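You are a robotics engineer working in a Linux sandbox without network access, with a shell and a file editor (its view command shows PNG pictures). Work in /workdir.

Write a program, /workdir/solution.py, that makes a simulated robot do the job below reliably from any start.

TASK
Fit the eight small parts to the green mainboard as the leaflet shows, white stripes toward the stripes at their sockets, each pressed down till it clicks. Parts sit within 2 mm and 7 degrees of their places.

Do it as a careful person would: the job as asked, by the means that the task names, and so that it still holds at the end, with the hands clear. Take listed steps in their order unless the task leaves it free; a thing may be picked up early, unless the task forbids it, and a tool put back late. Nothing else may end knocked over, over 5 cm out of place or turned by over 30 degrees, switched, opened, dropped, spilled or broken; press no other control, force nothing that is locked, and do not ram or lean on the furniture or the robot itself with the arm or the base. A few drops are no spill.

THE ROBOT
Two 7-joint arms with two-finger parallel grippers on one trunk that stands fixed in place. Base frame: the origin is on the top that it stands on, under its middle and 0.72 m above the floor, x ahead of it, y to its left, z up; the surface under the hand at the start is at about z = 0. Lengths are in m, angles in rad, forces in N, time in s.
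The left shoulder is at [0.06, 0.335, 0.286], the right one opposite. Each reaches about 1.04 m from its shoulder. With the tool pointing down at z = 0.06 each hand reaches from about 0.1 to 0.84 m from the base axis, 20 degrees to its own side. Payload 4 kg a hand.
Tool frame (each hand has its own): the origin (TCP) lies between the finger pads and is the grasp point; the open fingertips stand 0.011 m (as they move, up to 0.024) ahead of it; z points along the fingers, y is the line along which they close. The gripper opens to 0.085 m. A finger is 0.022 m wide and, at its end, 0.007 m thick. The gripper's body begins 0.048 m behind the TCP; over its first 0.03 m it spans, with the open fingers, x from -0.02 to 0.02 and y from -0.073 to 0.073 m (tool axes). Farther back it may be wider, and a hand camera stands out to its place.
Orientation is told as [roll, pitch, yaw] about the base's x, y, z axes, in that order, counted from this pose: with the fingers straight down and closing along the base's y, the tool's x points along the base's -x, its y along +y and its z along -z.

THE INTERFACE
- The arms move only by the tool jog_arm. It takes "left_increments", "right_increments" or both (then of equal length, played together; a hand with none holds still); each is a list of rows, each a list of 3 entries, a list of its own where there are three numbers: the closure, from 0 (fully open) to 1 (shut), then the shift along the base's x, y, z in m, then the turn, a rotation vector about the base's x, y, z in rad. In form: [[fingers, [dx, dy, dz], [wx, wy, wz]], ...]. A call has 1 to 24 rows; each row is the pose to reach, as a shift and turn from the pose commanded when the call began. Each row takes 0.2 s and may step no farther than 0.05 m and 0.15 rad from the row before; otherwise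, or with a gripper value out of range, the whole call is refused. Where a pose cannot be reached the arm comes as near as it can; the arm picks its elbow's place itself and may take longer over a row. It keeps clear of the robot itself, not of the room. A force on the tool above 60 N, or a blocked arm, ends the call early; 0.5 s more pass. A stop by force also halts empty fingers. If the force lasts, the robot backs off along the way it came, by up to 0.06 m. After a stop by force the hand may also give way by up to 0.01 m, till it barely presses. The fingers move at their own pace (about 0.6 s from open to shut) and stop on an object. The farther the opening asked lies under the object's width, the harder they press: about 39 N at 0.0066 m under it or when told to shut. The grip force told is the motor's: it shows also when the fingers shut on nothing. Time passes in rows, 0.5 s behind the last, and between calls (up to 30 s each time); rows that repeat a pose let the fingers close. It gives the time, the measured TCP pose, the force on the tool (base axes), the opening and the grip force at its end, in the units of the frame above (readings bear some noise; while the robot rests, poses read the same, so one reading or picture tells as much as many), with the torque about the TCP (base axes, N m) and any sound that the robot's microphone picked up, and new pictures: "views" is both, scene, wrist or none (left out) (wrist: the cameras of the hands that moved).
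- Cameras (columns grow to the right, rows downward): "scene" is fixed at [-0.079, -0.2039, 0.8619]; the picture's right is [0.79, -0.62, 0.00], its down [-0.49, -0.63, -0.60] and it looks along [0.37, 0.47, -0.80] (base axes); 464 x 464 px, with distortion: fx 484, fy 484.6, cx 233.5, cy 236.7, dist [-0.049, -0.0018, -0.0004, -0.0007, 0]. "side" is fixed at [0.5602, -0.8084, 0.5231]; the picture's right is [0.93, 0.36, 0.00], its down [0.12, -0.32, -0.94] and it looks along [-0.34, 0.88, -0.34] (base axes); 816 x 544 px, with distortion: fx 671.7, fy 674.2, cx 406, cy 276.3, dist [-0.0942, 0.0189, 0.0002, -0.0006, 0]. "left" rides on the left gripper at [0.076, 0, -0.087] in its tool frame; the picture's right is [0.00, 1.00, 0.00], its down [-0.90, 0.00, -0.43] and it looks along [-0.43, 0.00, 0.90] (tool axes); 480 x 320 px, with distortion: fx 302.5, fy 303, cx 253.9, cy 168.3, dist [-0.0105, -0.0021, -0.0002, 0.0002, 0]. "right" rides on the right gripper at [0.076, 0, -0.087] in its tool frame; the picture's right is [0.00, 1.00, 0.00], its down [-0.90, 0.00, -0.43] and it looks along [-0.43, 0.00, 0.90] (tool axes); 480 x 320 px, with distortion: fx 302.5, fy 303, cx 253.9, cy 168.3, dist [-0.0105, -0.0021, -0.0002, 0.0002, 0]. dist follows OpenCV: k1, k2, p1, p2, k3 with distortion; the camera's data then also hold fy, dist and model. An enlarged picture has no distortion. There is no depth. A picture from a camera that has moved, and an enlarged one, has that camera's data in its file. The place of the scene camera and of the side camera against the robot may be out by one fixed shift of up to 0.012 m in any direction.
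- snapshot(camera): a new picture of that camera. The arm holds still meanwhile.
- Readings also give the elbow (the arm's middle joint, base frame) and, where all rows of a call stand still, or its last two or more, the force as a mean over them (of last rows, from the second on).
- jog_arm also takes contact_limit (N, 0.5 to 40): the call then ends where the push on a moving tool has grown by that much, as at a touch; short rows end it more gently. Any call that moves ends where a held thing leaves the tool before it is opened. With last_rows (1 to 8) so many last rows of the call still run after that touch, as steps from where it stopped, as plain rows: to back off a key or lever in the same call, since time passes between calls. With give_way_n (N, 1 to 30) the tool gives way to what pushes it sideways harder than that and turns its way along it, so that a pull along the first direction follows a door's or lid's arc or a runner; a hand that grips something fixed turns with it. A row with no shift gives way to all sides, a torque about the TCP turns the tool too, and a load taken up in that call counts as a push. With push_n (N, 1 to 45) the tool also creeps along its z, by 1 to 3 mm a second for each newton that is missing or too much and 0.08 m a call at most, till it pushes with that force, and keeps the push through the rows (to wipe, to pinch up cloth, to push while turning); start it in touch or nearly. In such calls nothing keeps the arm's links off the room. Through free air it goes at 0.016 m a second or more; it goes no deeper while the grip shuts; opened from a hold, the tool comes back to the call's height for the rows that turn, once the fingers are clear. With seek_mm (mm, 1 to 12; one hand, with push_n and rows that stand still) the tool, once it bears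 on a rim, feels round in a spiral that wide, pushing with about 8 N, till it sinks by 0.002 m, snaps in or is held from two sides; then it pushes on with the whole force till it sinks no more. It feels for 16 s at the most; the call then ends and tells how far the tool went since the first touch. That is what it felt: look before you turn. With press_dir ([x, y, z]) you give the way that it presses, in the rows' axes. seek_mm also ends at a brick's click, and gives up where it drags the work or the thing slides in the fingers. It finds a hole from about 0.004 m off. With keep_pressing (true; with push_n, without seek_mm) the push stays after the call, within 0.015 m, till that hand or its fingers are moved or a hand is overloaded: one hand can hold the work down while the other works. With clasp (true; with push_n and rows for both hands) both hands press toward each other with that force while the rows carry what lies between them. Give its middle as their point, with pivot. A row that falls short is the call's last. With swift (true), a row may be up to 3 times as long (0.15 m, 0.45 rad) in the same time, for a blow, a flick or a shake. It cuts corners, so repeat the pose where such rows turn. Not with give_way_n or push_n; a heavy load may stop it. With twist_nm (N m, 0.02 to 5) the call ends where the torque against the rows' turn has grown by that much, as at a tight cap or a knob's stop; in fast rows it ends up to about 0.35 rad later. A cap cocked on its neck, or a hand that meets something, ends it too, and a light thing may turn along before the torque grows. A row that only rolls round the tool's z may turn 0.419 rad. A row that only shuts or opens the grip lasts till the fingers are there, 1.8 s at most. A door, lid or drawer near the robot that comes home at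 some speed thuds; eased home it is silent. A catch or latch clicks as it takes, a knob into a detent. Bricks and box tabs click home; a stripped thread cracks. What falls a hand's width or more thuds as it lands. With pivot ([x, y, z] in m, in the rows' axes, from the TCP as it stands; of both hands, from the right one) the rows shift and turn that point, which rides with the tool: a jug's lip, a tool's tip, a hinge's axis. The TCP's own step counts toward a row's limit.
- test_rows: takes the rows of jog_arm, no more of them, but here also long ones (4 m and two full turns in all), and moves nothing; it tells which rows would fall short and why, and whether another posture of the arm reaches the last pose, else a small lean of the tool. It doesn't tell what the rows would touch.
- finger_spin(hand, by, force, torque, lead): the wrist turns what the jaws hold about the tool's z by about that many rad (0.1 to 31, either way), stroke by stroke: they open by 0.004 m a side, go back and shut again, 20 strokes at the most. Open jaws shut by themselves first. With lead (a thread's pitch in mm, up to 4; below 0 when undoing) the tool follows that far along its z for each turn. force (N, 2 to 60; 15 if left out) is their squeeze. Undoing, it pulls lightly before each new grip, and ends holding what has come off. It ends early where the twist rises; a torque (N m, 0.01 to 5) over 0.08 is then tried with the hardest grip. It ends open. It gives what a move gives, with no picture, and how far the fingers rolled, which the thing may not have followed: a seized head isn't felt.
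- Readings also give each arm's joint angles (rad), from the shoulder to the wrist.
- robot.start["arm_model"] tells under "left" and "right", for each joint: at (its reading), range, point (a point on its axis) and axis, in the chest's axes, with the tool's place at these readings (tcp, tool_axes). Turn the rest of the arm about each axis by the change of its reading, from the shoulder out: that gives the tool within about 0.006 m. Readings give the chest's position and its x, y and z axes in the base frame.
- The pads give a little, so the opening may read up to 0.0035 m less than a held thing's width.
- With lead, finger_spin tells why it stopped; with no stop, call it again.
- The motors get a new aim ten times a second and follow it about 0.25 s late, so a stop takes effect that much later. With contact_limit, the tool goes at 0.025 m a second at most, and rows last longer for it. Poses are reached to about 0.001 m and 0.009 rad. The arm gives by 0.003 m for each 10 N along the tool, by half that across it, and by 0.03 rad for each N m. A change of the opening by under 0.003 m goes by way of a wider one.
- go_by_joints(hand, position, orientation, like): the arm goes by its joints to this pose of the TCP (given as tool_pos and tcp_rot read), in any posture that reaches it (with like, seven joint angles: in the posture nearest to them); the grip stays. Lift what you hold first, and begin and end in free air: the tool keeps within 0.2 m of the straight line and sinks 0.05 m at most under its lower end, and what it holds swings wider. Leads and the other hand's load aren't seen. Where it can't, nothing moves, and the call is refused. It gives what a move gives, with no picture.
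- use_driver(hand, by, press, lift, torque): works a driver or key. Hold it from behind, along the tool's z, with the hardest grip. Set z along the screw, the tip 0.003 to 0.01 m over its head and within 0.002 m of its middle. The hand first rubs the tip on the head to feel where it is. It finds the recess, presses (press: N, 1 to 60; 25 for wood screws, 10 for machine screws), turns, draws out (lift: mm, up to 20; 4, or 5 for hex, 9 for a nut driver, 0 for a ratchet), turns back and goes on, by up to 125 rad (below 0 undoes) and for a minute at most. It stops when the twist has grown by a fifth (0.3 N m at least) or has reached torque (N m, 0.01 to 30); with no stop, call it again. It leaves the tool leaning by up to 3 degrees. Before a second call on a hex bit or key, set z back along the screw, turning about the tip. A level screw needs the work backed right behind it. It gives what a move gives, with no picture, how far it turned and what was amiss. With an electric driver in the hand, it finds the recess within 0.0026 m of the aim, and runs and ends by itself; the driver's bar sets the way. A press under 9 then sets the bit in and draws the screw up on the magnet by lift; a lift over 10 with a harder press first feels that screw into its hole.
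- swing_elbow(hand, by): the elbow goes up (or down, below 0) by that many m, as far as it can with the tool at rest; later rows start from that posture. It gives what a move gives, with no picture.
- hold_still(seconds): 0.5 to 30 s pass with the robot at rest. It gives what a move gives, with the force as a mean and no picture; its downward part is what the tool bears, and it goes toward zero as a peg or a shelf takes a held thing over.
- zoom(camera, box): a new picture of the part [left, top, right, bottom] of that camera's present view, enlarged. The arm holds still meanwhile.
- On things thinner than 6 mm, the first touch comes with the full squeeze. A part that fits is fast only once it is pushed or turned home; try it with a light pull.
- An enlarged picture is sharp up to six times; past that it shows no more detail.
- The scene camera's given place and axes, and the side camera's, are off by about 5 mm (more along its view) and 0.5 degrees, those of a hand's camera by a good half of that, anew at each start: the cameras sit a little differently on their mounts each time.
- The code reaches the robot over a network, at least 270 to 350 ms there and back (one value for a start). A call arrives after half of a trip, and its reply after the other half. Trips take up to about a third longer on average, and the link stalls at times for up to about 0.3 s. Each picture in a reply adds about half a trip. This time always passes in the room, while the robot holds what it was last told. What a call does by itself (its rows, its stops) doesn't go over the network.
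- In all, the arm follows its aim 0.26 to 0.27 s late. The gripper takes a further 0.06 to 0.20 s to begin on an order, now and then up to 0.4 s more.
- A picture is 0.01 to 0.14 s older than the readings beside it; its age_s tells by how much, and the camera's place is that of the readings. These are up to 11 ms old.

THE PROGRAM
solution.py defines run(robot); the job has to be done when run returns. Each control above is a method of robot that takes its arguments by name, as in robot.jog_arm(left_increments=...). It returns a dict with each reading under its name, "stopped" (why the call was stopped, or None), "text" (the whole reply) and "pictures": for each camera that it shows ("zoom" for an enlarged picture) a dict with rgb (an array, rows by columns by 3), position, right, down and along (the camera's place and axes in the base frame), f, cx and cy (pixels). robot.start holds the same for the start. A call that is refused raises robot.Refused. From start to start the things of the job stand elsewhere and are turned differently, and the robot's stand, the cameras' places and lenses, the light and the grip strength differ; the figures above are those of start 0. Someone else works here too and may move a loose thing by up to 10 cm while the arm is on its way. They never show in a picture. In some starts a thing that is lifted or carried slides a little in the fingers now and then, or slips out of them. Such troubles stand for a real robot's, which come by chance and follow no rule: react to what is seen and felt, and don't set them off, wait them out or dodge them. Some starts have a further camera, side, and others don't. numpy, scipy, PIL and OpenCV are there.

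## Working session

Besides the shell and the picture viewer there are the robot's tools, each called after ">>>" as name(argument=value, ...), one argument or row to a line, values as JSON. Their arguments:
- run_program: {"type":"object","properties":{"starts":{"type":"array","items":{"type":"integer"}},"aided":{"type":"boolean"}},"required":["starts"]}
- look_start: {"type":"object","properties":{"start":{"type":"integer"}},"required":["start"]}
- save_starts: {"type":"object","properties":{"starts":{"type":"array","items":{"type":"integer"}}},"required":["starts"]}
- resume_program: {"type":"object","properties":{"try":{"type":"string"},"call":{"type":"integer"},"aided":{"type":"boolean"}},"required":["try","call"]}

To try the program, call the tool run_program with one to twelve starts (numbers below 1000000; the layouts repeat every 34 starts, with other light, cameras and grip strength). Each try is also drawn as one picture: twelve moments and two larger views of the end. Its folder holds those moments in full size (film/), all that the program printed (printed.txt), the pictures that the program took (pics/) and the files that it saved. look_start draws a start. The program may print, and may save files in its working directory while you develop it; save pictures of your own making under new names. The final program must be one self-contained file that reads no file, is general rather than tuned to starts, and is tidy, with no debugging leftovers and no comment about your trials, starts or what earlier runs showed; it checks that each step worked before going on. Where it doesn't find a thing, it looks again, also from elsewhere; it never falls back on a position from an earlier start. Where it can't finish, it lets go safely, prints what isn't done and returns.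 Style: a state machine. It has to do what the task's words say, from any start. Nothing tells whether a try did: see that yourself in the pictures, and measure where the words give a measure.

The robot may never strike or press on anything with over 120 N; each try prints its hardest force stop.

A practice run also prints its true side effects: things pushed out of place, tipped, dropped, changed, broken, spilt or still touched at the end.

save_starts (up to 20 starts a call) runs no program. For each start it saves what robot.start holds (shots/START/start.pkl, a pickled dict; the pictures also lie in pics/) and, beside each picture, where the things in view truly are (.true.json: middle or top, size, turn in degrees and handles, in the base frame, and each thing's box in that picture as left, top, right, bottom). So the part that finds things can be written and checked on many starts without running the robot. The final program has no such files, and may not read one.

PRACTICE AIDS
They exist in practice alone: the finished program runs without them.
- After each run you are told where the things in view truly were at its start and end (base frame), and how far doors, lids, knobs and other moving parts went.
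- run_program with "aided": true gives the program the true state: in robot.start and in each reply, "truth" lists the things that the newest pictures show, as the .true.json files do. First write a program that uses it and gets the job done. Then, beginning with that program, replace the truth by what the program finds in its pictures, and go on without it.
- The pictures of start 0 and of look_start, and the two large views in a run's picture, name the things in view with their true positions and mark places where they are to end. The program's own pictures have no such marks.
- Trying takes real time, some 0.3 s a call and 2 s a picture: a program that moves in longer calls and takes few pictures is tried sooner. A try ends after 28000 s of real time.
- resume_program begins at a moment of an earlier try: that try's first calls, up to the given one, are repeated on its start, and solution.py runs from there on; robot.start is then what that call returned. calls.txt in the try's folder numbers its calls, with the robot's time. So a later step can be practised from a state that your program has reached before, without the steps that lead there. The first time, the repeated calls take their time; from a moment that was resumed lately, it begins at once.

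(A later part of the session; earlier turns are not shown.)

```bash
cd /workdir; sed -n 1,330p src/h_plan.py
```

```text
# ---------------------------------------------------------------- grips

PAD_HALF, PAD_CORNER = 11 * MM, 2 * MM
CELL = 0.7 * MM
MOST_TILT = math.radians(62)
ROOMY, TIGHT = 9 * MM, 4 * MM   # how much wider than the part the fingers open
RISE = 0.012                    # a part first goes straight up by this much


@dataclasses.dataclass
class Grip:
    tool: np.ndarray    # the tool's pose in the part's frame
    width: float
    spare: float = TIGHT
    flaw: float = 0.0
    family: tuple = ()  # grips of one family differ only in where the pads lie


@functools.cache
def side_view(kind, axis):
    """Cells that the part covers when seen along an axis, and its extent along that axis in each."""
    shape, plane = kind.shape, [other for other in range(3) if other != axis]
    lines = [np.arange(low + CELL / 2, high, CELL) for low, high in shape.bounds[:, plane].T]
    cells = np.stack(np.meshgrid(*lines), -1).reshape(-1, 1, 2)
    inside = np.all((cells >= shape.low[:, plane]) & (cells <= shape.high[:, plane]), axis=2)
    covered = inside.any(1)
    points = np.zeros((covered.sum(), 3))
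    points[:, plane] = cells[covered, 0]
    return (points, np.where(inside, shape.low[:, axis], np.inf).min(1)[covered],
            np.where(inside, shape.high[:, axis], -np.inf).max(1)[covered])


def grips_for(kind, frame):
    """The ways to pinch a part that lies at this pose, with the fingertips clear of the table."""
    return grips_at(kind, tuple(frame[2, :3].round(3)), round(frame[2, 3], 4))


@functools.lru_cache(maxsize=40)
def grips_at(kind, up, height):
    """The grips for a part whose origin is at this height, with `up` told in the part's frame."""
    up, grips = np.array(up), []
    for axis, degrees in itertools.product(range(3), range(0, 360, 10)):
        closing = np.eye(3)[axis]
        ahead = turn(math.radians(degrees) * closing) @ (X if axis == 2 else -Z)
        if abs(up[axis]) > 0.6 or -up @ ahead < math.cos(MOST_TILT):
            continue
        side = np.cross(closing, ahead)
        points, low, high = side_view(kind, axis)
        depth, across = points @ ahead, points @ side
        for offset in np.median(across) + np.array([0, -3, 3, -5, 5, -6, 6, -7, 7, -8, 8, -10, 10]) * MM:
            corner = height + offset * up @ side - (PAD_HALF - PAD_CORNER) * abs(up @ side)
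            deepest = PAD_CORNER + (corner - PAD_CORNER - 0.9 * MM) / -(up @ ahead)
            for tip in np.unique(np.minimum(deepest, depth.min() + np.array([6, 8.5, 11, 14, 17, 21]) * MM)):
                outside = np.hypot(np.maximum(np.abs(across - offset) - PAD_HALF + PAD_CORNER, 0),
                                   np.maximum(depth - tip + PAD_CORNER, 0)) - PAD_CORNER
                near = outside < 1.2 * MM
                if not near.any():
                    continue
                first, last = low[near].min(), high[near].max()
                held = (outside < 0) & (low < first + 0.4 * MM) & (high > last - 0.4 * MM)
                area = held.sum() * (CELL / MM) ** 2
                if area < 7:
                    continue
                lever = abs(across[held].mean() - offset) + np.linalg.norm(points[held, :2].mean(0))
                widest = near & (low < first + 0.1 * MM)
                overhang = abs(across[widest].mean() - offset) - (PAD_HALF - 2.8 * MM)
                flaw = (-0.6 * math.log(min(area / 130, 1)) + (0.03 * lever + 0.5 * max(overhang, 0)) / MM
                        + (0, 0.1, 1)[axis])
                origin = (tip - tip_reach(last - first)) * ahead + offset * side + (first + last) / 2 * closing
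                grips += [Grip(pose(origin, np.column_stack([flip * side, flip * closing, ahead])),
                               round(last - first, 4), ROOMY, flaw, (axis, degrees, flip)) for flip in (1, -1)]
    return grips


def presses_for(kind, frame):
    """The ways to set the shut fingertips on top of a part that lies at this pose."""
    balls, grips = hand_balls(0.0), []
    spot = apply(frame, kind.middle) * (1, 1, 0) + apply(frame, kind.shape.corners)[:, 2].max() * Z
    leans = [(0, 0), (0.3, 0), (-0.3, 0)] + [(0, pitch) for pitch in (0.3, 0.5, -0.3, -0.4, -0.55, -0.7)]
    for degrees, lean, offset in itertools.product(range(0, 360, 15), leans, (0 * X, X, -X, Y, -Y)):
        heading = turn(math.radians(degrees) * Z)
        rotation = heading @ TOOL_DOWN @ turn((*lean, 0))
        undersides = balls[:, :3] @ rotation.T - balls[:, 3:] * Z
        foot = undersides[undersides[:, 2] < undersides[:, 2].min() + 1e-6].mean(0)
        tool = pose(spot + 0.004 * heading @ offset - foot, rotation)
        grips.append(Grip(inverse(frame) @ tool, 0.0, MM, 0.6 * offset.any(), (degrees, lean)))
    return grips


def stand_off(tool):
    """Where the hand waits before and after it grips or releases at this tool pose."""
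    return shifted(tool, (RISE + 0.025) * Z - 0.04 * tool[:3, 2])


# ---------------------------------------------------------------- the bench


@dataclasses.dataclass(eq=False)
class Part:
    kind: Kind
    frame: np.ndarray
    agreement: float = 0.0

    @property
    def centre(self):
        return apply(self.frame, self.kind.shape.centre)


class Bench:
    """What is known to stand where."""

    def __init__(self):
        self.board = self.leaflet = None
        self.loose, self.seated, self.parking = [], set(), {}

    def seat(self, socket):
        kind, _, x, y, _, _, top = SOCKETS[socket]
        return self.board @ pose((x * MM, y * MM, top * MM - kind.plug))

    def seats(self, socket):
        seat = self.seat(socket)
        return [seat, seat @ pose(rotation=HALF_TURN)] if SOCKETS[socket][0].symmetric else [seat]

    def fitted_bodies(self, without=None):
        return [(SOCKETS[socket][0].rough, self.seat(socket)) for socket in self.seated - {without}]

    def bodies(self):
        """The board and the parts in it, as a camera sees them."""
        return [(BOARD, self.board), (BASE_PLATE, self.board)] + self.fitted_bodies()

    def beside_board(self, place):
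        """How far a place lies outside the plate that carries the board."""
        return np.max(np.abs(apply(inverse(self.board), place)[:2]) - BASE_PLATE.size[:2] / 2)

    def grounds(self, place):
        """The heights at which a part seen at this place may rest."""
        outside = self.beside_board(place)
        if outside < -0.009:
            return [PCB_TOP * MM, 0.026]
        return [0.0] if outside > 0.009 else [0.0, BASE_PLATE.bounds[1, 2]]

    def standing_blocks(self):
        """The tall things that stand still. The work space ends a fixed way from the board."""
        blocks = list(ROBOT_BLOCKS)
        if self.board is not None:
            blocks += [block(self.board, *limits) for limits in BEYOND_WORK_SPACE]
        if self.leaflet is not None:
            blocks.append(block(self.leaflet, (-0.21, 0, -0.17), (0.21, 0.297, 0), 0.008))
        return blocks

    def tall_blocks(self, hand):
        """What the whole arm has to mind while the other one is parked."""
        return self.standing_blocks() + arm_blocks(other_hand(hand), self.parking[other_hand(hand)])

    def low_blocks(self, without=None):
        """What only the hand comes near: the board, its fittings and the parts."""
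        play = np.array([0.6, 0.6, 0]) * MM
        blocks = [block(self.board, (-0.103, -0.065, 0), (0.103, 0.065, 0.0065)),
                  block(self.board, (-0.101, -0.063, 0), (-0.089, 0.063, 0.011)),
                  block(self.board, (0.089, -0.063, 0), (0.101, 0.063, 0.011)),
                  block(self.board, (-0.086, -0.056, 0), (0.086, 0.056, PCB_TOP * MM + 0.0012)),
                  block(self.board, (-0.043, 0.04, 0), (0.043, 0.049, 0.028))]
        for socket, (kind, _, x, y, width, depth, top) in enumerate(SOCKETS):
            half = np.array([width, depth, 0]) / 2 * MM + play
            blocks.append(block(self.board @ pose((x * MM, y * MM, 0)), -half, half + top * MM * Z))
            if socket in self.seated:
                blocks.append(block(self.seat(socket), *(kind.shape.bounds + [-play, play])))
        return blocks + [block(part.frame, *part.kind.shape.bounds, 1.5 * MM)
                         for part in self.loose if part is not without]


# ---------------------------------------------------------------- postures and routes

CLUTTER = block(pose(), (-3, -3, -1), (3, 3, 0.035))


def clearance(hand, joints, balls, tall, low=()):
    """Least distance from the arm, the hand and its load to the obstacles and to the arm itself."""
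    elbow, wrist, tool = forward(hand, joints)
    centres = carried(tool, balls)
    return np.minimum.reduce([gap(*arm_balls(hand, elbow, wrist), tall), gap(centres, balls[:, 3], tall + list(low)),
                              own_gap(hand, elbow, centres, balls[:, 3])])


def arm_costs(hand, tools, tall):
    """Cost and final joints (move, posture) of straight moves given by their poses (move, pose)."""
    joints, balls = postures(hand, tools), hand_balls(0.03)
    room = joint_room(joints).min(1)
    leap = np.abs(np.diff(joints, axis=1)).max(axis=(1, 3), initial=0)
    cost = np.full(room.shape, np.inf)
    move, posture = np.nonzero((room > 0.07) & (leap < 0.7))
    if len(move):
        chosen = joints[move, :, posture]
        elbow, wrist, tool = forward(hand, chosen)
        space = np.minimum(gap(*arm_balls(hand, elbow, wrist), tall),
                           own_gap(hand, elbow, carried(tool, balls), balls[:, 3])).min(1)
        straight_wrist = np.abs(chosen[..., 5]).min(1)
        cost[move, posture] = np.where(space > 0.004, 0.4 * np.abs(SWIVELS[posture])
                                       + 4 * np.maximum(0.3 - room[move, posture], 0)
                                       + 4 * np.maximum(0.3 - straight_wrist, 0)
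                                       + 20 * np.maximum(0.04 - space, 0), np.inf)
    return cost, joints[:, -1]


def swing(first, second):
    """How far apart two postures are; the roll of the hand counts little."""
    return np.linalg.norm((first - second) * (1, 1, 0.8, 0.8, 0.5, 0.6, 0.25), axis=-1)


def parking_posture(hand, blocks, board, joints):
    """A posture with the hand held high on its own side, as far from the board as there is room."""
    side = np.sign(SHOULDER[hand][1])
    options = np.array([np.array([side * heading, lean, 0, bend, 0, 1.7, 0]) * SENSE[hand]
                        for heading in np.arange(0, 1.9, 0.15) for lean in (0, -0.25) for bend in (1.0, 1.3)])
    options[:, 6] = np.clip(joints[6], -2.6, 2.6)
    space = clearance(hand, options, hand_balls(FULL_OPENING), blocks)
    away = np.linalg.norm(forward(hand, options)[2][:, :3, 3] - board[:3, 3], axis=1)
    return options[np.argmax(10 * np.minimum(space, 0.07) + away)]


def route(hand, start, goal, balls, tall, low):
    """Postures that lead from start to goal with room to spare, or None (a lazy road map)."""
    low = low + [CLUTTER]
    random = np.random.default_rng(0)
    ends = np.array([start, goal])
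    end_space = clearance(hand, ends, balls, tall, low)

    def free(first, second):
        path = np.linspace(first, second, int(np.abs(second - first).max() / 0.04) + 3)
        from_ends = np.abs(path[:, None] - ends).max(-1)
        margin = np.minimum((end_space - 0.003 + 0.04 * from_ends).min(1), 0.015)
        return np.all(clearance(hand, path, balls, tall, low) > margin)

    if free(start, goal):
        return [goal]
    for spread in (0.25, 0.5, 0.9):
        shares = np.clip(random.uniform(-0.3, 1.3, (500, 1)), 0, 1)
        nodes = start + shares * (goal - start) + random.normal(0, spread, (500, 7)) * random.uniform(0.3, 1, (500, 1))
        nodes = nodes[(joint_room(nodes) > 0.1) & (clearance(hand, nodes, balls, tall, low) > 0.02)]
        nodes = np.vstack([ends, nodes[:200]])
        lengths, checked = swing(nodes[:, None], nodes) + 0.25, set()
        while len(checked) < 700:
            before = dijkstra(lengths, indices=1, return_predecessors=True)[1]
            if before[0] < 0:
                break
            chain = [0]
            while chain[-1] != 1:
                chain.append(before[chain[-1]])
            for edge in zip(chain, chain[1:]):
                if edge not in checked:
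                    checked.add(edge)
                    if not free(*nodes[list(edge)]):
                        lengths[edge] = lengths[edge[::-1]] = 0
                        break
            else:
                return list(nodes[chain[1:]])
    return None


def sight_is_clear(eyes, targets, blocks):
    """Whether the lines from the eyes to the targets pass all blocks but the table."""
    eyes, targets = np.broadcast_arrays(eyes, targets)
    return gap(np.moveaxis(np.linspace(eyes, targets, 60), 0, -2), 0, blocks[1:]) > 0.004


def viewpoints(hand, target, distances, tall):
    """Costs and postures from which the hand's camera looks at a target."""
    tools = []
    for distance, yaw, pitch, roll in itertools.product(distances, np.radians(np.arange(0, 360, 30)),
                                                        (0, 0.35, -0.3, 0.7), (0, -0.35, 0.35)):
        rotation = turn(yaw * Z) @ TOOL_DOWN @ turn(pitch * Y) @ turn(roll * X)
        tools.append(pose(target - rotation @ apply(NOMINAL_MOUNT, distance * unit(Z - 0.1 * Y)), rotation))
    tools, balls = np.array(tools), hand_balls(FULL_OPENING)
    eyes = (tools @ NOMINAL_MOUNT)[:, :3, 3]
    steepness = unit(eyes - target)[:, 2]
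    usable = (gap(carried(tools, balls), balls[:, 3], tall + [CLUTTER]) > 0.025) & (steepness > 0.7)
    usable &= sight_is_clear(eyes, target, tall)
    if not usable.any():
        return np.zeros(0), np.zeros((0, 7))
    cost, joints = arm_costs(hand, tools[usable, None], tall)
    cost += 3 * (1 - steepness[usable, None])
    return cost[np.isfinite(cost)], joints[np.isfinite(cost)]


# ---------------------------------------------------------------- plans for moving a part

STAGING_COST, OTHER_HAND_COST, DEAD_END = 2.0, 0.7, 20.0
EASY, HARD = 5.5, 11.0  # the costs above which setting a part down, or sliding it, is considered
SLIDE = 0.04


@dataclasses.dataclass
class Transfer:
    cost: float
    part: Part
    hand: str
    grip: Grip
    goal: np.ndarray    # where the part is to go
    socket: int         # None if it is only to be set down
    joints: np.ndarray  # the posture at the first stand-off


def cheapest(transfers):
    return min(filter(None, transfers), key=lambda transfer: transfer.cost, default=None)


def pad_costs(grips, frame, blocks, spare=None):
    """How badly each grip suits a part at this pose, as far as the hand alone goes."""
    tools = frame @ np.reshape([grip.tool for grip in grips], (-1, 4, 4))
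    openings = np.reshape([(grip.width, spare or grip.spare) for grip in grips], (-1, 2))
    tilt = np.arccos(np.clip(-tools[:, 2, 2], -1, 1))
    cost = np.full(len(grips), np.inf)
    for opening in np.unique(openings[tilt < MOST_TILT], axis=0):
        rows, balls = np.flatnonzero((openings == opening).all(1) & (tilt < MOST_TILT)), hand_balls(*opening)
        centres = carried(tools[rows], balls)
        space = gap(centres, balls[:, 3], blocks[1:])
        over_table = (centres[..., 2] - balls[:, 3]).min(1)
        cost[rows] = np.where((space > 0) & (over_table > 0.3 * MM),
                              0.25 * np.maximum(3 - space / MM, 0) + 0.8 * tilt[rows], np.inf)
    return cost


def visit_costs(hand, kind, grips, frame, tall, low, spare=None):
    """Cost and stand-off joints (grip, posture) of going to a part's pose and away again."""
    tools = frame @ np.array([grip.tool for grip in grips])
    away = np.array([stand_off(tool)[:3, 3] - tool[:3, 3] - RISE * Z for tool in tools])
    shifts = np.stack([0 * away, 0 * away + RISE / 2 * Z] + [RISE * Z + share * away for share in (0, 0.2, 0.5, 1)], 1)
    line = poses(tools[:, None, :3, 3] + shifts, tools[:, None, :3, :3])
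    cost, joints = arm_costs(hand, line[:, [0, -1]], tall)
    load = load_balls(kind, frame)
```

```bash
cd /workdir; sed -n 330,520p src/h_plan.py; cat src/i_rig.py
```

```text
    load = load_balls(kind, frame)
    for row in np.flatnonzero(np.isfinite(cost).any(1)):
        balls = hand_balls(grips[row].width, spare or grips[row].spare)
        space = min(gap(carried(line[row], balls), balls[:, 3], tall + low).min(),
                    gap(load[:, :3] + shifts[row, 2:, None], load[:, 3], low).min() + 3 * MM)
        cost[row] += 0 if space > 0 else np.inf
    return cost, joints


class Handling:
    """The ways to take one part from a pose, with the arms as they stand."""

    def __init__(self, bench, part, frame, arms, shunned=(), holds=grips_for):
        self.bench, self.part, self.frame, self.arms, self.shunned = bench, part, frame, arms, shunned
        self.low = bench.low_blocks(without=part)
        self.blocks = bench.standing_blocks() + self.low
        grips = holds(part.kind, frame)
        grips = [grip if np.isfinite(cost) else dataclasses.replace(grip, spare=TIGHT, flaw=grip.flaw + 1)
                 for grip, cost in zip(grips, pad_costs(grips, frame, self.blocks))]
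        costs = pad_costs(grips, frame, self.blocks)
        self.grips = [grip for grip, cost in zip(grips, costs) if np.isfinite(cost)]
        self.costs = costs[np.isfinite(costs)] + [grip.flaw for grip in self.grips]
        self.picks = {}

    def pick_costs(self, hand, rows):
        fresh = [row for row in rows if (hand, row) not in self.picks]
        if fresh:
            results = visit_costs(hand, self.part.kind, [self.grips[row] for row in fresh], self.frame,
                                  self.bench.tall_blocks(hand), self.low)
            self.picks.update(zip([(hand, row) for row in fresh], zip(*results)))
        return map(np.array, zip(*[self.picks[hand, row] for row in rows]))

    def to(self, goal, socket=None, limit=np.inf):
        """The best transfer straight to a goal that costs less than the limit, or None."""
        costs = self.costs + 1.3 * pad_costs(self.grips, goal, self.blocks, TIGHT)
        families = {self.grips[row].family: row for row in np.argsort(-costs) if costs[row] < limit}
        rows, best = np.array(list(families.values()), int), None
        for hand, (joints, surcharge) in self.arms.items() if len(rows) else ():
            pick, pick_joints = self.pick_costs(hand, rows)
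            pick = pick + 0.1 * swing(pick_joints, joints) + costs[rows, None] + surcharge
            pick += [[1.5 * self.shunned.count((hand, self.grips[row].family))] for row in rows]
            hopeful = np.flatnonzero(pick.min(1) < limit)
            if not len(hopeful):
                continue
            grips, pick, pick_joints = [self.grips[row] for row in rows[hopeful]], pick[hopeful], pick_joints[hopeful]
            put, put_joints = visit_costs(hand, self.part.kind, grips, goal,
                                          self.bench.tall_blocks(hand), self.low, TIGHT)
            total = pick + (put[:, None] + 0.2 * swing(pick_joints[:, :, None], put_joints[:, None])).min(2)
            row, posture = np.unravel_index(total.argmin(), total.shape)
            if total[row, posture] < limit:
                limit = total[row, posture]
                best = Transfer(limit, self.part, hand, grips[row], goal, socket, pick_joints[row, posture])
        return best

    def fitting(self, sockets, limit):
        """The best transfer straight into one of the sockets, or None."""
        best = None
        for socket in sockets:
            for seat in self.bench.seats(socket):
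                best = self.to(seat, socket, best.cost if best else limit) or best
        return best

    def next_step(self, sockets, limit):
        """The best transfer into a socket or, failing that, into a better rest on the same spot."""
        kind, stages = self.part.kind, stages_left(self.part.kind, self.frame)
        if not stages:
            return self.fitting(sockets[:1], limit)
        place, best = apply(self.frame, kind.shape.centre) * (1, 1, 0), None
        for rest in rests_at(self.bench, kind, place, range(stages)):
            best = self.to(leaning(kind, rest, self.frame), limit=best.cost if best else limit) or best
        return best

    def staging(self, sockets):
        """The best transfer to a place on the table from which the part is easier to fit, or None."""
        kind, stages, best = self.part.kind, stages_left(self.part.kind, self.frame), None
        for choice in (range(stages), [stages]):
            for place in free_places(self.bench, self.part):
                for rest in rests_at(self.bench, kind, place, choice):
                    extra = STAGING_COST + 2 * STAGING_COST * stages_left(kind, rest)
                    limit = (best.cost if best else 3 * DEAD_END) - extra
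                    first = self.to(leaning(kind, rest, self.frame), limit=limit - 0.5)
                    if first is not None:
                        second = Handling(self.bench, self.part, rest, self.arms).next_step(sockets, limit - first.cost)
                        first.cost += extra + (second.cost if second else DEAD_END)
                        best = cheapest([best, first])
                if best and best.cost < HARD - 1 + 2 * STAGING_COST * stages:
                    return best
        return best


def stages_left(kind, frame):
    """How often a part that lies so is set down before it is fitted: the stripe must first be on top."""
    if kind.symmetric:
        return 0 if abs(frame[2, 1]) > 0.8 or frame[2, 2] > 0.8 else 1
    return 0 if frame[2, 2] > 0.8 else 1 if frame[2, 2] > -0.6 else 2


def rests_at(bench, kind, place, stages):
    """The poses in which a part may be set down at a place, with so many stages left."""
    rests = [rest for rest in kind.rests if stages_left(kind, rest) in stages
             and (abs(rest[2, 1]) > 0.8 or not kind.symmetric)]
    return [pose(place, bench.board[:3, :3] @ turn(yaw * Z)) @ rest
            for rest in rests for yaw in np.radians(np.arange(0, 360, 45))]


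def leaning(kind, rest, frame):
    """A resting pose tipped toward the way the part lies at `frame`, but only so far that it falls back."""
    up = rest[:3, :3] @ frame[2, :3]
    toward, corners, middle = unit(up * (1, 1, 0)), apply(rest, kind.shape.corners), apply(rest, kind.middle)
    feet = corners[corners[:, 2] < 0.2 * MM]
    heel = feet[np.argmin(feet @ toward)]
    angle = min(0.55 * math.atan2((middle - heel) @ toward, middle[2]), math.acos(np.clip(up[2], -1, 1)))
    tipped = nudged(rest, np.r_[0, 0, 0, angle * np.cross(toward, Z)], heel)
    return shifted(tipped, -apply(tipped, kind.shape.corners)[:, 2].min() * Z)


def handiness(bench, part, places):
    """How well each place suits a part: roomy and at an easy reach. Less than 0 where it is cramped."""
    room = gap(places[:, None], 0, bench.low_blocks(without=part))
    tall_room = gap(places[:, None], 0, bench.standing_blocks()[1:])
    span = np.min([np.abs(np.linalg.norm((places - shoulder)[:, :2], axis=1) - 0.45)
                   for shoulder in SHOULDER.values()], axis=0)
    cramped = (room < part.kind.shape.radius + 0.015) | (tall_room < 0.06)
    return 2 * np.minimum(room, 0.06) + np.minimum(tall_room, 0.16) - 0.5 * span + 0.5 - cramped


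def free_places(bench, part):
    """Roomy places on the table near the board, the handiest first."""
    grid = np.stack(np.meshgrid(np.arange(-0.25, 0.26, 0.025), np.arange(-0.15, 0.16, 0.025), [0.02]), -1)
    places = apply(bench.board, grid.reshape(-1, 3))
    merit = handiness(bench, part, places) - 0.1 * np.linalg.norm(places - part.centre, axis=1)
    chosen = []
    for row in np.argsort(-merit):
        if merit[row] > 0 and all(np.linalg.norm(places[row] - other) > 0.09 for other in chosen):
            chosen.append(places[row])
    return [place * (1, 1, 0) for place in chosen[:5]]


def sliding(bench, part, arms):
    """The best way to draw a part with the fingertips toward a handier place, or None."""
    handling = Handling(bench, part, part.frame, arms, holds=presses_for)
    load = load_balls(part.kind, part.frame)
    shifts = about(2, np.radians(np.arange(0, 360, 20))) @ (SLIDE * X)
    room = gap(load[:, :3] + np.linspace(0 * shifts, shifts, 9)[:, :, None], load[:, 3], handling.blocks[1:])
    merit = handiness(bench, part, part.centre + shifts) + 3 * np.minimum(room[-1], 0.03)
    for row in np.argsort(-merit)[:12]:
        if room[:, row].min() > min(room[0, row] - MM, 0.004):
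            transfer = handling.to(shifted(part.frame, shifts[row]))
            if transfer:
                return transfer
    return None


def resting_place(bench, hand, part, grip, joints):
    """A free pose on the table for a part that is held with this grip, and the posture over it."""
    kind, tall, low, options = part.kind, bench.tall_blocks(hand), bench.low_blocks(), []
    hanging = pose(rotation=TOOL_DOWN) @ inverse(grip.tool)
    rests = [rest for place in free_places(bench, part) for rest in rests_at(bench, kind, place, range(3))]
    for rest, tipped in itertools.product(rests, (False, True)):
        goal = shifted(leaning(kind, rest, hanging) if tipped else rest, 1.5 * MM * Z)
        extra = pad_costs([grip], goal, tall + low)[0] + tipped + 4 * stages_left(kind, rest)
        if np.isfinite(extra):
            cost, postures_there = visit_costs(hand, kind, [grip], goal, tall, low)
            cost = cost[0] + extra + 0.3 * swing(postures_there[0], joints)
            options.append((cost.min(), shifted(goal, -1.5 * MM * Z), postures_there[0, cost.argmin()]))
    cost, goal, posture = min(options, key=lambda option: option[0], default=(np.inf, None, None))
    return (goal, posture) if np.isfinite(cost) else None


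def plan_transfer(bench, parts, sockets, arms, shunned):
    """The next transfer: into a socket if that is easy enough, else to a better place first."""
    handlings = [Handling(bench, part, part.frame, arms, shunned) for part in parts]
    best = None
    for handling in handlings:
        if not stages_left(handling.part.kind, handling.frame):
            best = handling.fitting(sockets, best.cost if best else np.inf) or best
    if best is None or best.cost > EASY:
        best = cheapest([best] + [handling.staging(sockets) for handling in handlings])
    if best is None or best.part.kind is FUSE and best.cost + len(shunned) > HARD:
        best = cheapest(sliding(bench, part, arms) for part in parts) or best
    return best

# ---------------------------------------------------------------- the robot

GIVE = 0.00025      # m for each N on the tool


class Setback(Exception):
    """A step did not work."""


class Refusal(Setback):
    """The robot would not make a move."""


def finger_shape(opening):
    """The fingers as the hand's camera sees them; they leave the edges of a held part free."""
    pad, tip = opening / 2 / MM, tip_reach(opening) / MM
    boxes = []
    for side in (-1, 1):
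        boxes += [box("hand", 0, side * (pad + 4.5), 22, 7, tip - 40, tip - 0.5),
                  box("hand", 0, side * (pad + 10), 18, 9, tip - 40, tip - 3),
                  box("hand", 0, side * (pad + 22), 36, 42, -70, tip - 34)]
    return Shape(boxes, 100)


class Rig:
    """The robot's controls and cameras in terms of poses."""

    def __init__(self, robot):
        self.robot, self.reading = robot, robot.start
        self.aim = {hand: self.tool(hand) for hand in HANDS}
        self.closure = dict.fromkeys(HANDS, 0.0)
        self.clicked = False
        self.pictures = dict(robot.start["pictures"])
        self.fixed_cameras = [name for name in ("scene", "side") if name in self.pictures]
        self.mount = dict.fromkeys(HANDS, NOMINAL_MOUNT)
        self.mount.update({name: told_camera(self.pictures[name]) for name in self.fixed_cameras})

    def tool(self, hand):
        rotation = Rotation.from_euler("xyz", self.reading[f"{hand}_tcp_rot"]).as_matrix()
        return pose(self.reading[f"{hand}_tool_pos"], rotation @ TOOL_DOWN)

    def joints(self, hand):
        return np.array(self.reading[f"{hand}_joint angles"], float)

    def opening(self, hand):
        return float(np.clip(self.reading[f"{hand}_gripper_width"], 0, FULL_OPENING))

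    def force(self, hand):
        return np.array(self.reading[f"{hand}_wrist_force"], float)

    def command(self, control, hand, target, /, **arguments):
        """Makes a call that moves a hand to the target; returns why it stopped early, or None."""
        try:
            self.reading = control(**arguments)
        except self.robot.Refused as refusal:
            raise Refusal(f"a move was refused: {refusal}") from refusal
        stopped = self.reading["stopped"]
        self.clicked |= any(word in str(self.reading.get("heard")) for word in ("snap", "click"))
        distance, angle = apart(self.tool(hand), target)
        self.aim[hand] = self.tool(hand) if stopped or distance > 0.006 or angle > 0.06 else target
        return stopped

    def jog(self, hand, waypoints, pace=0.02, **options):
        """Moves along straight lines through the poses, by at most `pace` a row."""
        origin = last = self.aim[hand]
        rows = []
        for target in waypoints:
            step = np.r_[target[:3, 3] - last[:3, 3], turn_vector(target @ inverse(last))]
            count = math.ceil(max(np.linalg.norm(step[:3]) / pace, np.linalg.norm(step[3:]) / 0.1, 1))
            count = min(count, 24 // len(waypoints))
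            for share in np.arange(1, count + 1) / count:
                frame = nudged(last, share * step, last[:3, 3])
                rows.append([self.closure[hand], (frame[:3, 3] - origin[:3, 3]).tolist(),
                             turn_vector(frame @ inverse(origin)).tolist()])
            last = target
        return self.command(self.robot.jog_arm, hand, last, **{f"{hand}_increments": rows}, **options)

    def set_opening(self, hand, opening):
        self.closure[hand] = float(np.clip(1 - opening / FULL_OPENING, 0, 1))
        self.jog(hand, [self.aim[hand]] * 3)

    def settle(self, hand, target, tolerance):
        """Corrects what is left between the measured pose and the target."""
        for gain in (0.8, 0.6, 0.5):
            tool = self.tool(hand)
            distance, angle = apart(tool, target)
            if distance < tolerance and angle < 0.02:
                return
            step = gain * np.r_[target[:3, 3] - tool[:3, 3], turn_vector(target @ inverse(tool))]
            if self.jog(hand, [nudged(self.aim[hand], step, self.aim[hand][:3, 3])], contact_limit=6):
                return

    def press_down(self, hand, force, seek_mm):
        """Feels for a hole, presses into it and takes the push off again."""
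        self.clicked = False
        self.jog(hand, [self.aim[hand]] * 3, push_n=force, seek_mm=seek_mm, press_dir=[0, 0, -1])
        if not self.reading["stopped"]:
            self.aim[hand] = shifted(self.tool(hand), -GIVE * self.force(hand))
            self.jog(hand, [self.tool(hand)])

    def go_to(self, hand, joints, halvings=2):
        """Goes by the joints to a posture; a step that is refused is made in smaller ones."""
        tool = forward(hand, joints)[2]
        angles = Rotation.from_matrix(tool[:3, :3] @ TOOL_DOWN).as_euler("xyz")
        try:
            stopped = self.command(self.robot.go_by_joints, hand, tool, hand=hand, position=tool[:3, 3].tolist(),
                                   orientation=angles.tolist(), like=joints.tolist())
        except Refusal:
            if halvings:
                self.go_to(hand, (self.joints(hand) + joints) / 2, halvings - 1)
                return self.go_to(hand, joints, halvings - 1)
            stopped = self.jog(hand, [tool])
            if not alike(self.tool(hand), tool, 0.01, 0.08):
                raise
        if stopped:
            raise Setback(f"a move was stopped: {stopped}")

    def follow(self, hand, path):
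        """Goes through the postures, in steps that keep the tool near its line."""
        for goal in path:
            start = self.joints(hand)
            count = math.ceil(max(swing(start, goal) / 1.1, abs(goal[6] - start[6]) / 2.8, 1))
            for joints in np.linspace(start, goal, count + 1)[1:]:
                self.go_to(hand, joints)

    def view(self, camera, picture=None):
        """A picture of the camera as it stands now; by default its last whole one."""
        picture = picture or self.pictures[camera]
        if camera not in HANDS:
            return View(picture, self.mount[camera])
        tool = self.tool(camera)
        return View(picture, tool @ self.mount[camera], [(finger_shape(self.opening(camera)), tool)])

    def snapshot(self, camera):
        self.pictures[camera] = self.robot.snapshot(camera=camera)["pictures"][camera]
        return self.view(camera)

    def zoom(self, camera, point, radius):
        """An enlarged picture that shows at least this radius about a point."""
        whole = self.view(camera)
        share = np.clip(2 * radius / whole.pixel_size(point) / whole.size.min(), 1 / 6, 1)
        half = share * whole.size / 2
        centre = np.clip(whole.project(point), half, whole.size - half)
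        frame = np.rint(np.r_[centre - half, centre + half]).astype(int).tolist()
        return self.view(camera, self.robot.zoom(camera=camera, box=frame)["pictures"]["zoom"])
```

```bash
cd /workdir; cat src/g_arm.py; cat dev/show.py; cat dev/after.sh; cat dev/ed.py; ls dev; ls runs
```

```text
# ---------------------------------------------------------------- arm model

SHOULDER = {"left": np.array([0.06, 0.33, 0.286]), "right": np.array([0.06, -0.33, 0.286])}
SENSE = {"left": np.array([-1, 1, 1, 1, 1, 1, 1]), "right": np.array([1, 1, -1, 1, -1, 1, -1])}
UPPER_ARM, FOREARM, HAND_LENGTH = 0.4208, 0.3144, 0.3095
JOINT_HIGH = np.array([3.054, 2.199, 3.054, 2.531, 3.054, 2.042, 3.054])
JOINT_LOW = np.array([-3.054, -2.199, -3.054, 0.25, -3.054, -2.042, -3.054])
SWIVELS = np.repeat([0.0, -0.3, 0.3, -0.6, 0.6, -0.95, 0.95], 2)
BRANCHES = np.resize([1, -1], len(SWIVELS))
HALF_TURN = np.diag([-1.0, -1.0, 1.0])
TOOL_DOWN = np.diag([-1.0, 1.0, -1.0])
NOMINAL_MOUNT = pose((0.076, 0, -0.087), turn(-0.4451 * Y) @ turn(math.pi / 2 * Z))
FULL_OPENING = 0.085


def about(axis, angles):
    """Rotation matrices about the x (0), y (1) or z (2) axis for an array of angles."""
    out = np.zeros(np.shape(angles) + (3, 3))
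    first, second = (axis + 1) % 3, (axis + 2) % 3
    out[..., axis, axis] = 1
    out[..., first, first] = out[..., second, second] = np.cos(angles)
    out[..., second, first] = np.sin(angles)
    out[..., first, second] = -out[..., second, first]
    return out


def poses(positions, rotations):
    out = np.zeros(np.broadcast_shapes(positions.shape[:-1], rotations.shape[:-2]) + (4, 4))
    out[..., :3, :3], out[..., :3, 3], out[..., 3, 3] = rotations, positions, 1
    return out


def forward(hand, joints):
    """Elbow, wrist and tool pose for joint angles (..., 7)."""
    q = np.moveaxis(joints * SENSE[hand], -1, 0)
    upper = about(2, q[0]) @ about(1, q[1])
    lower = upper @ about(2, q[2]) @ about(1, q[3])
    tool = lower @ about(2, q[4]) @ about(1, q[5]) @ about(2, q[6]) @ HALF_TURN
    elbow = SHOULDER[hand] + UPPER_ARM * upper[..., 2]
    wrist = elbow + FOREARM * lower[..., 2]
    return elbow, wrist, poses(wrist + HAND_LENGTH * tool[..., 2], tool)


def postures(hand, tools):
    """Joint angles (..., posture, 7) for tool poses, over all elbow swivels and wrist branches."""
    rotation = tools[..., None, :3, :3]
    span = tools[..., None, :3, 3] - HAND_LENGTH * rotation[..., 2] - SHOULDER[hand]
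    length = np.linalg.norm(span, axis=-1, keepdims=True)
    along = span / length
    up = unit(Z - along[..., 2:] * along)
    foot = (length ** 2 + UPPER_ARM ** 2 - FOREARM ** 2) / (2 * length)
    outward = np.cos(SWIVELS)[:, None] * up + np.sin(SWIVELS)[:, None] * np.cross(along, up)
    upper = unit(foot * along + np.sqrt(np.maximum(UPPER_ARM ** 2 - foot ** 2, 0)) * outward)
    lower = unit(span - UPPER_ARM * upper)
    ahead = np.where(np.sum(upper[..., :2] * along[..., :2], axis=-1) < 0, -1, 1)
    q1, q2 = np.arctan2(ahead * upper[..., 1], ahead * upper[..., 0]), ahead * np.arccos(upper[..., 2])
    frame = about(2, q1) @ about(1, q2)
    bent = np.einsum("...ij,...i->...j", frame, lower)
    q3, q4 = np.arctan2(bent[..., 1], bent[..., 0]), np.arccos(np.clip(bent[..., 2], -1, 1))
    rest = np.swapaxes(frame @ about(2, q3) @ about(1, q4), -1, -2) @ rotation @ HALF_TURN
    q5 = np.arctan2(BRANCHES * rest[..., 1, 2], BRANCHES * rest[..., 0, 2])
    q6 = BRANCHES * np.arccos(np.clip(rest[..., 2, 2], -1, 1))
    q7 = np.arctan2(BRANCHES * rest[..., 2, 1], -BRANCHES * rest[..., 2, 0])
    q4 = np.where(length[..., 0] < UPPER_ARM - FOREARM + 0.01, math.pi, q4)
    return np.stack([q1, q2, q3, q4, q5, q6, q7], -1) * SENSE[hand]


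def joint_room(joints):
    return np.minimum(JOINT_HIGH - joints, joints - JOINT_LOW).min(-1)


def tip_reach(opening):
    """How far the fingertips stand ahead of the TCP; they swing forward as they shut."""
    return math.sqrt(0.0575 ** 2 - (opening / 2 - 0.0057) ** 2) - 0.0331


@functools.lru_cache(maxsize=200)
def hand_balls(opening, spread=0.0):
    """Balls (x, y, z, radius) that cover the hand, with a margin that grows away from the tips.

    The fingers are covered from this opening to one that is wider by `spread`.
    """
    balls = [(0, 0, -78, 30), (0, 0, -115, 48), (81, 0, -98, 27), (52, 0, -112, 25), (-48, 0, -120, 34),
             (0, 0, -165, 54), (52, 24, -168, 36), (52, -24, -168, 36), (0, 0, -215, 54), (0, 0, -262, 56)]
    for width in {opening, opening + spread}:
        pad, tip = width / 2 / MM, tip_reach(width) / MM
        for side in (-1, 1):
            balls += [(x, side * (pad + out), tip - 2, 2) for x in (-9, 0, 9) for out in (2, 5)]
            balls += [(x, side * (pad + 6.7), tip - back, 6.7) for x in (-4.5, 4.5) for back in (14, 26)]
            balls += [(0, side * (pad + 14), tip - 46, 21), (0, side * (44 + pad / 4), -68, 25)]
    return np.array(balls) * MM


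def load_balls(kind, held):
    """Balls that cover a part held at this pose in the tool frame."""
    low, high = kind.shape.bounds
    radius = kind.shape.size.min() / 4 + MM
    spans = [np.linspace(a + radius - MM, b - radius + MM, 2 + (b - a > 5 * radius)) for a, b in zip(low, high)]
    centres = apply(held, list(itertools.product(*spans)))
    return np.column_stack([centres, np.full(len(centres), radius)])


def arm_balls(hand, elbow, wrist):
    """Centres (..., n, 3) and radii of balls along the upper arm and the forearm."""
    upper, lower = np.linspace(0.45, 1, 4)[:, None], np.linspace(0.2, 1, 5)[:, None]
    elbow, wrist = elbow[..., None, :], wrist[..., None, :]
    centres = np.concatenate([SHOULDER[hand] + upper * (elbow - SHOULDER[hand]), elbow + lower * (wrist - elbow)], -2)
    return centres, np.array([0.06, 0.06, 0.062, 0.072, 0.062, 0.058, 0.056, 0.056, 0.06])


def carried(tools, balls):
    """Centres (..., n, 3) of balls that ride with the tool."""
    return balls[:, :3] @ np.swapaxes(tools[..., :3, :3], -1, -2) + tools[..., None, :3, 3]


# ---------------------------------------------------------------- clearance


def block(frame, low, high, rounding=0.0):
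    """An obstacle: the box from low to high in a frame, grown by `rounding`."""
    low, high = np.array(low, float), np.array(high, float)
    return inverse(frame @ pose((low + high) / 2)), (high - low) / 2, rounding


def capsule(start, end, radius):
    line = np.subtract(end, start)
    rotation = Rotation.align_vectors([line], [Z])[0].as_matrix()
    return block(pose(start, rotation), (0, 0, 0), (0, 0, np.linalg.norm(line)), radius)


def gap(centres, radii, blocks):
    """Least distance from a set of balls (..., n, 3) to any of the blocks."""
    flat = np.ascontiguousarray(centres.reshape(-1, 3).T)
    nearest = np.full(flat.shape[1], 1.0)
    low, high = flat.min(1), flat.max(1)
    middle, reach = (low + high) / 2, np.linalg.norm(high - low) / 2 + 0.15
    for frame, half, rounding in blocks:
        if np.linalg.norm(np.maximum(np.abs(apply(frame, middle)) - half, 0)) < reach + rounding:
            beyond = np.abs(frame[:3, :3] @ flat + frame[:3, 3:]) - half[:, None]
            outside = np.maximum(beyond, 0)
            distance = np.sqrt(np.einsum("cn,cn->n", outside, outside)) + np.minimum(beyond.max(0), 0)
            nearest = np.minimum(nearest, distance - rounding)
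    return (nearest.reshape(centres.shape[:-1]) - radii).min(-1)


def own_gap(hand, elbow, centres, radii):
    """Least distance from the hand's balls to its own upper arm."""
    line = (elbow - SHOULDER[hand])[..., None, :]
    offset = centres - SHOULDER[hand]
    share = np.clip(np.sum(offset * line, axis=-1, keepdims=True) / UPPER_ARM ** 2, 0, 1)
    return (np.linalg.norm(offset - share * line, axis=-1) - radii - 0.052).min(-1)


def robot_blocks():
    """The table top, the parts of the robot that never move, and a wall that keeps the arms before its mast."""
    blocks = [block(pose(), (-3, -3, -1), (3, 3, 0)), capsule((0, 0, 0), (0, 0, 0.045), 0.054),
              block(pose(), (-0.1, -0.03, 0.08), (0.068, 0.03, 0.116), 0.003),
              capsule((0, 0, 0.12), (-0.16, 0, 0.9), 0.03), capsule((-0.1, -0.05, 0.97), (-0.1, 0.05, 0.97), 0.1),
              block(pose(), (-1, -0.005, 0), (-0.13, 0.005, 1))]
    for shoulder in SHOULDER.values():
        blocks += [capsule(shoulder * (1, 1, 0), shoulder, 0.048), capsule(shoulder - 0.03 * Z, shoulder, 0.066)]
    return blocks


ROBOT_BLOCKS = robot_blocks()

# The hands stay near the board: behind it, to its left and to its right stand other things.
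BEYOND_WORK_SPACE = (((-2, 0.425, 0), (2, 1, 2)), ((-1.5, -2, 0), (-0.455, 0.02, 2)),
                     ((0.3, -0.08, 0), (0.45, 0.1, 0.04)), ((0.44, -0.15, 0), (1, 0.2, 0.14)),
                     ((0.31, 0.215, 0), (1, 0.43, 0.14)), ((0.31, 0.28, 0), (1, 0.43, 0.275)))


def arm_blocks(hand, joints):
    elbow, wrist, tool = forward(hand, joints)
    return [capsule(SHOULDER[hand], elbow, 0.07), capsule(elbow, wrist, 0.065),
            capsule(wrist, apply(tool, -0.15 * Z), 0.06), block(tool, (-0.06, -0.07, -0.19), (0.09, 0.07, 0.02), 0.01)]


from common import *
g=load('a','b','c','d','e','f','g','h','i'); globals().update({k:v for k,v in g.items() if k[0]!='_'})
KN={k.name:k for k in KINDS+(HOLDER,)}
def log(run):
    n,_,s=str(run).partition('.')
    return pickle.load(open(glob.glob(f'/workdir/runs/{int(n):03d}_start{s or "*"}/log.pkl')[0],'rb'))
def mkview(e):
    cover=[(finger_shape(max(0,2*(-y-0.008))),f) for y,f in e['hand']]
    return View(e['pic'],e['frame'],cover)
if __name__=='__main__':
    ims=[]; run=None
    for a in sys.argv[1:]:
        if ':' in a: run,a=a.split(':'); L=log(run)['log']
        raw=a.endswith('r'); e=L[int(a.rstrip('r'))]; v=mkview(e)
        if e.get('fit') is None or raw: im=np.clip(np.float32(e['pic']['rgb'])*130/np.median(v.rgb.max(-1)),0,255).astype('u1')
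        else: im=overlay(g,v,KN[e['kind']].shape if 'kind' in e else BOARD,e['fit'])
        if im.shape[0]>320: s=min(480/im.shape[1],320/im.shape[0]); im=cv2.resize(im,None,fx=s,fy=s,interpolation=cv2.INTER_AREA)
        cv2.putText(im,f'{run}:{a}',(4,14),0,.5,(255,255,0),1); ims.append(im)
    if os.path.exists('/workdir/view/a.png'): os.remove('/workdir/view/a.png')
    sheet(ims,3)
#!/bin/sh
# after.sh RUN START FROMPATTERN NLINES
f=$(ls -d /workdir/runs/$(printf %03d $1)_start$2)/full.txt
n=$(grep -n -m1 -E "$3" $f | cut -d: -f1); n=$((n>${5:-6}?n-${5:-6}:1))
tail -n +$n $f | grep -v "spots \[\|^RECOVER t\|^CHOOSE t\|^RELEASE t\|^CHECK t\|refit_board" | sed -E 's/ cpu[0-9]+//; s/\[[0-9.]+s\] //; s/ +/ /g; s/0\.018000000000000002/.018/; s/stopped in row.*//; s/ module//; s/locate_//' | cut -c1-175 | head -$4
def edit(name,*pairs):
    import glob
    p=glob.glob(f'/workdir/src/{name}_*.py')[0] if len(name)==1 else name; s=open(p).read()
    for a,b in zip(pairs[::2],pairs[1::2]):
        assert s.count(a)==1,(name,s.count(a),a[:70]); s=s.replace(a,b)
    open(p,'w').write(s)
def between(name,start,end,new):
    import glob
    p=glob.glob(f'/workdir/src/{name}_*.py')[0]; s=open(p).read()
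    assert s.count(start)==1,(s.count(start),start); i=s.index(start); j=s.index(end,i) if end else len(s)
    open(p,'w').write(s[:i]+new+s[j:])
after.sh
armchk.py
armchk2.py
board.pkl
brief.sh
build.sh
cal0.py
cal1.py
cal2.py
cal3.py
col1.py
col2.py
col3.py
common.py
drops.py
ed.py
ex_base.py
ex_kin.py
exp.sh
exp_drop.py
exp_fuse.py
exp_slide.py
explore8.py
find0.py
find1.py
find2.py
fing.py
fitboard.py
fitboard2.py
fitmodel.py
fitparts.py
fuse1.py
fz.py
hard0.py
held0.py
held1.py
hook.py
k0.py
k1.py
lay.py
lay2.py
leaf0.py
mo.py
mont.py
mount006.pkl
parts1.py
plan0.py
r2.py
rec0.py
rec1.py
rect.py
room.py
sh1.py
show.py
stress.sh
t1.py
t10.py
t11.py
t2.py
t3.py
t4.py
t5.py
t6.py
t7.py
t8.py
t9.py
truth.py
003_start4
004_start4
005_start0
006_start0
007_start4
008_start4
009_start4
010_start1
010_start22
010_start4
010_start9
011_start1
011_start16
011_start18
011_start2
011_start23
011_start28
011_start33
011_start5
012_start4
012_start9
013_start22
014_start22
014_start28
015_start12
015_start19
015_start20
015_start24
015_start3
015_start31
016_start40
016_start41
016_start42
016_start44
016_start45
016_start47
016_start48
016_start49
016_start51
016_start55
016_start59
016_start60
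017_start47
017_start50
017_start55
017_start59
018_start27
018_start29
018_start30
018_start32
018_start5
018_start8
```

```bash
cd /workdir; export OMP_NUM_THREADS=1 OPENBLAS_NUM_THREADS=1; cat dev/drops.py; python3 dev/drops.py 11 | cut -c1-170 | tail -40; cat dev/common.py
```

```text
import glob,re,os,sys,collections
tot=collections.Counter(); 
for d in sorted(glob.glob('/workdir/runs/0*_start*')):
    r=int(d.split('/')[-1][:3])
    if r<int(sys.argv[1]) or r in (12,13,14): continue
    f=d+('/full.txt' if os.path.exists(d+'/full.txt') else '/printed.txt')
    L=open(f).read().split('\n'); seq=[]; plan=None; cur=None
    for l in L:
        m=re.search(r'plan_transfer \S+ (\w\w\w).*? (left|right) socket (\w+) cost \S+ \((\d), (\d+), (-?1)\) tilt (\d+)/(\d+) tip (\[.*?\])',l)
        if m: plan=m
        if l.startswith('LIFT t'): cur=dict(k=plan[1],ax='xyz'[int(plan[4])],t=plan[7],tip=plan[9],ev=''); seq.append(cur)
        if cur is None: continue
        if l.startswith('EXP drop'): cur['ev']+='I'; cur=None; continue
        m=re.search(r' w (0\.\d+)',l)
        if ('left the tool' in l or 'left its place' in l or (m and float(m[1])<0.002)): cur['ev']+='D'; cur=None; continue
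        m=re.search(r'locate_held.* d \[(.*?)\] rot \[(.*?)\]',l)
        if m and (max(abs(float(x)) for x in m[1].split())>2 or max(abs(float(x)) for x in m[2].split())>0.1): cur['ev']+='s'
        if l.startswith(('RELEASE','RECOVER')): cur=None
    for c in seq: tot[c['k'],c['ax'],'n']+=1; tot[c['k'],c['ax'],'D']+='D' in c['ev']; tot[c['k'],c['ax'],'s']+='s' in c['ev']
    print(d[-11:].replace('_start','.').lstrip('s/'),' '.join(('.' if not c['ev'] else f"{c['k']}{c['ax']}{c['t']}:{c['ev']}") for c in seq))
for k in sorted({k[:2] for k in tot}): print(k,[tot[k+(e,)] for e in 'nDs'],end='; ')
011.1 . . . . . . . .
011.16 . . . . . . . . . .
011.18 . . . . . . . . .
011.2 . . . . . flax47:D . . . . . . . . . . . . . . . .
011.23 . . . . . . . . .
011.28 . . . . . . flax57:D
011.33 . . . . . . . . .
011.5 drix0:D . . drix0:s . . . . . .
015.12 . . . . . . . . .
015.19 . . . . . . . . . .
015.20 . . . . . . . .
015.24 . drix30:s . . . . . .
015.3 . . . . . . . .
015.31 . . . . . . . . .
016.40 . . . . . . . . .
016.41 . . . . . . . . .
016.42 . . . . . flax23:s . . .
016.44 . . . . . . flax57:D . . .
016.45 . . . . . . . . .
016.47 . . . . . . . motx30:ss
016.48 . . . . . . . . .
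016.49 . . . . . . flax57:D . . . .
016.51 . . . . . . . . .
016.55 . drix20:D .
016.59 . drix10:s . . .
016.60 . . . . . . . . .
017.47 . . . . . . . . .
017.50 . . . . . . . . .
017.55 . . . . . . . motx0:s .
017.59 . . . . . . . .
018.27 . drix20:I driy60:D . . drix33:D . driy10:D
018.29 . . . . prox30:I . . . flax47:ssD flax3:D
018.30 drix10:I . . . prox30:I . . . . flax17:I . . . .
018.32 . . . prox20:I . . . relx0:I . . motx0:I . powx0:I .
018.5 . . drix20:I driy33:D driy23:D .
018.8 . . . proy40:I prox60:D . relx10:I . rely40:D . . . . . . motx0:D . .
('dri', 'x') [98, 3, 3]; ('dri', 'y') [24, 4, 0]; ('fla', 'x') [72, 6, 2]; ('fla', 'z') [1, 0, 0]; ('mot', 'x') [26, 1, 2]; ('mot', 'y') [5, 0, 0]; ('pow', 'x') [24, 0, 0
import glob, pickle, sys, os, time, json
def load(*names):
    src=''.join(open(f).read() for f in sorted(glob.glob('/workdir/src/*.py')) if not names or os.path.basename(f)[0] in names)
    open('/tmp/_lib.py','w').write(src)
    g={}; exec(compile(src,'/tmp/_lib.py','exec'),g); return g
import numpy as np, cv2
np.set_printoptions(precision=3,suppress=True,linewidth=170)
def overlay(g,view,shape,frame,others=(),sc=1,img=None,gain=None):
    if img is None:
        gain=gain or 130/np.median(view.rgb.max(-1))
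        img=cv2.resize(np.clip(view.rgb*gain,0,255).astype('u1'),None,fx=sc,fy=sc,interpolation=cv2.INTER_CUBIC)
    o=g['Outline'](view,shape,frame,others)
    px=(view.project(g['apply'](frame,o.points))+0.5)*sc-0.5
    for p,c in zip(px,o.contrast.any(1)):
        cv2.circle(img,(int(round(p[0]*16)),int(round(p[1]*16))),10,(0,255,255) if c else (255,0,255),-1,cv2.LINE_AA,4)
    return img
def sheet(ims,cols,path='/workdir/view/a.png'):
    h=max(i.shape[0] for i in ims); w=max(i.shape[1] for i in ims); rows=(len(ims)+cols-1)//cols
    M=np.zeros((rows*h,cols*w,3),np.uint8)
    for k,i in enumerate(ims): M[k//cols*h:k//cols*h+i.shape[0],k%cols*w:k%cols*w+i.shape[1]]=i
    cv2.imwrite(path,M[...,::-1])
```

```bash
cd /workdir; export OMP_NUM_THREADS=1 OPENBLAS_NUM_THREADS=1; python3 dev/show.py 18.5:49 54 109 117 18.27:101 122 145 167 18.8:64 66 101 79
```

```text
(no output)
```

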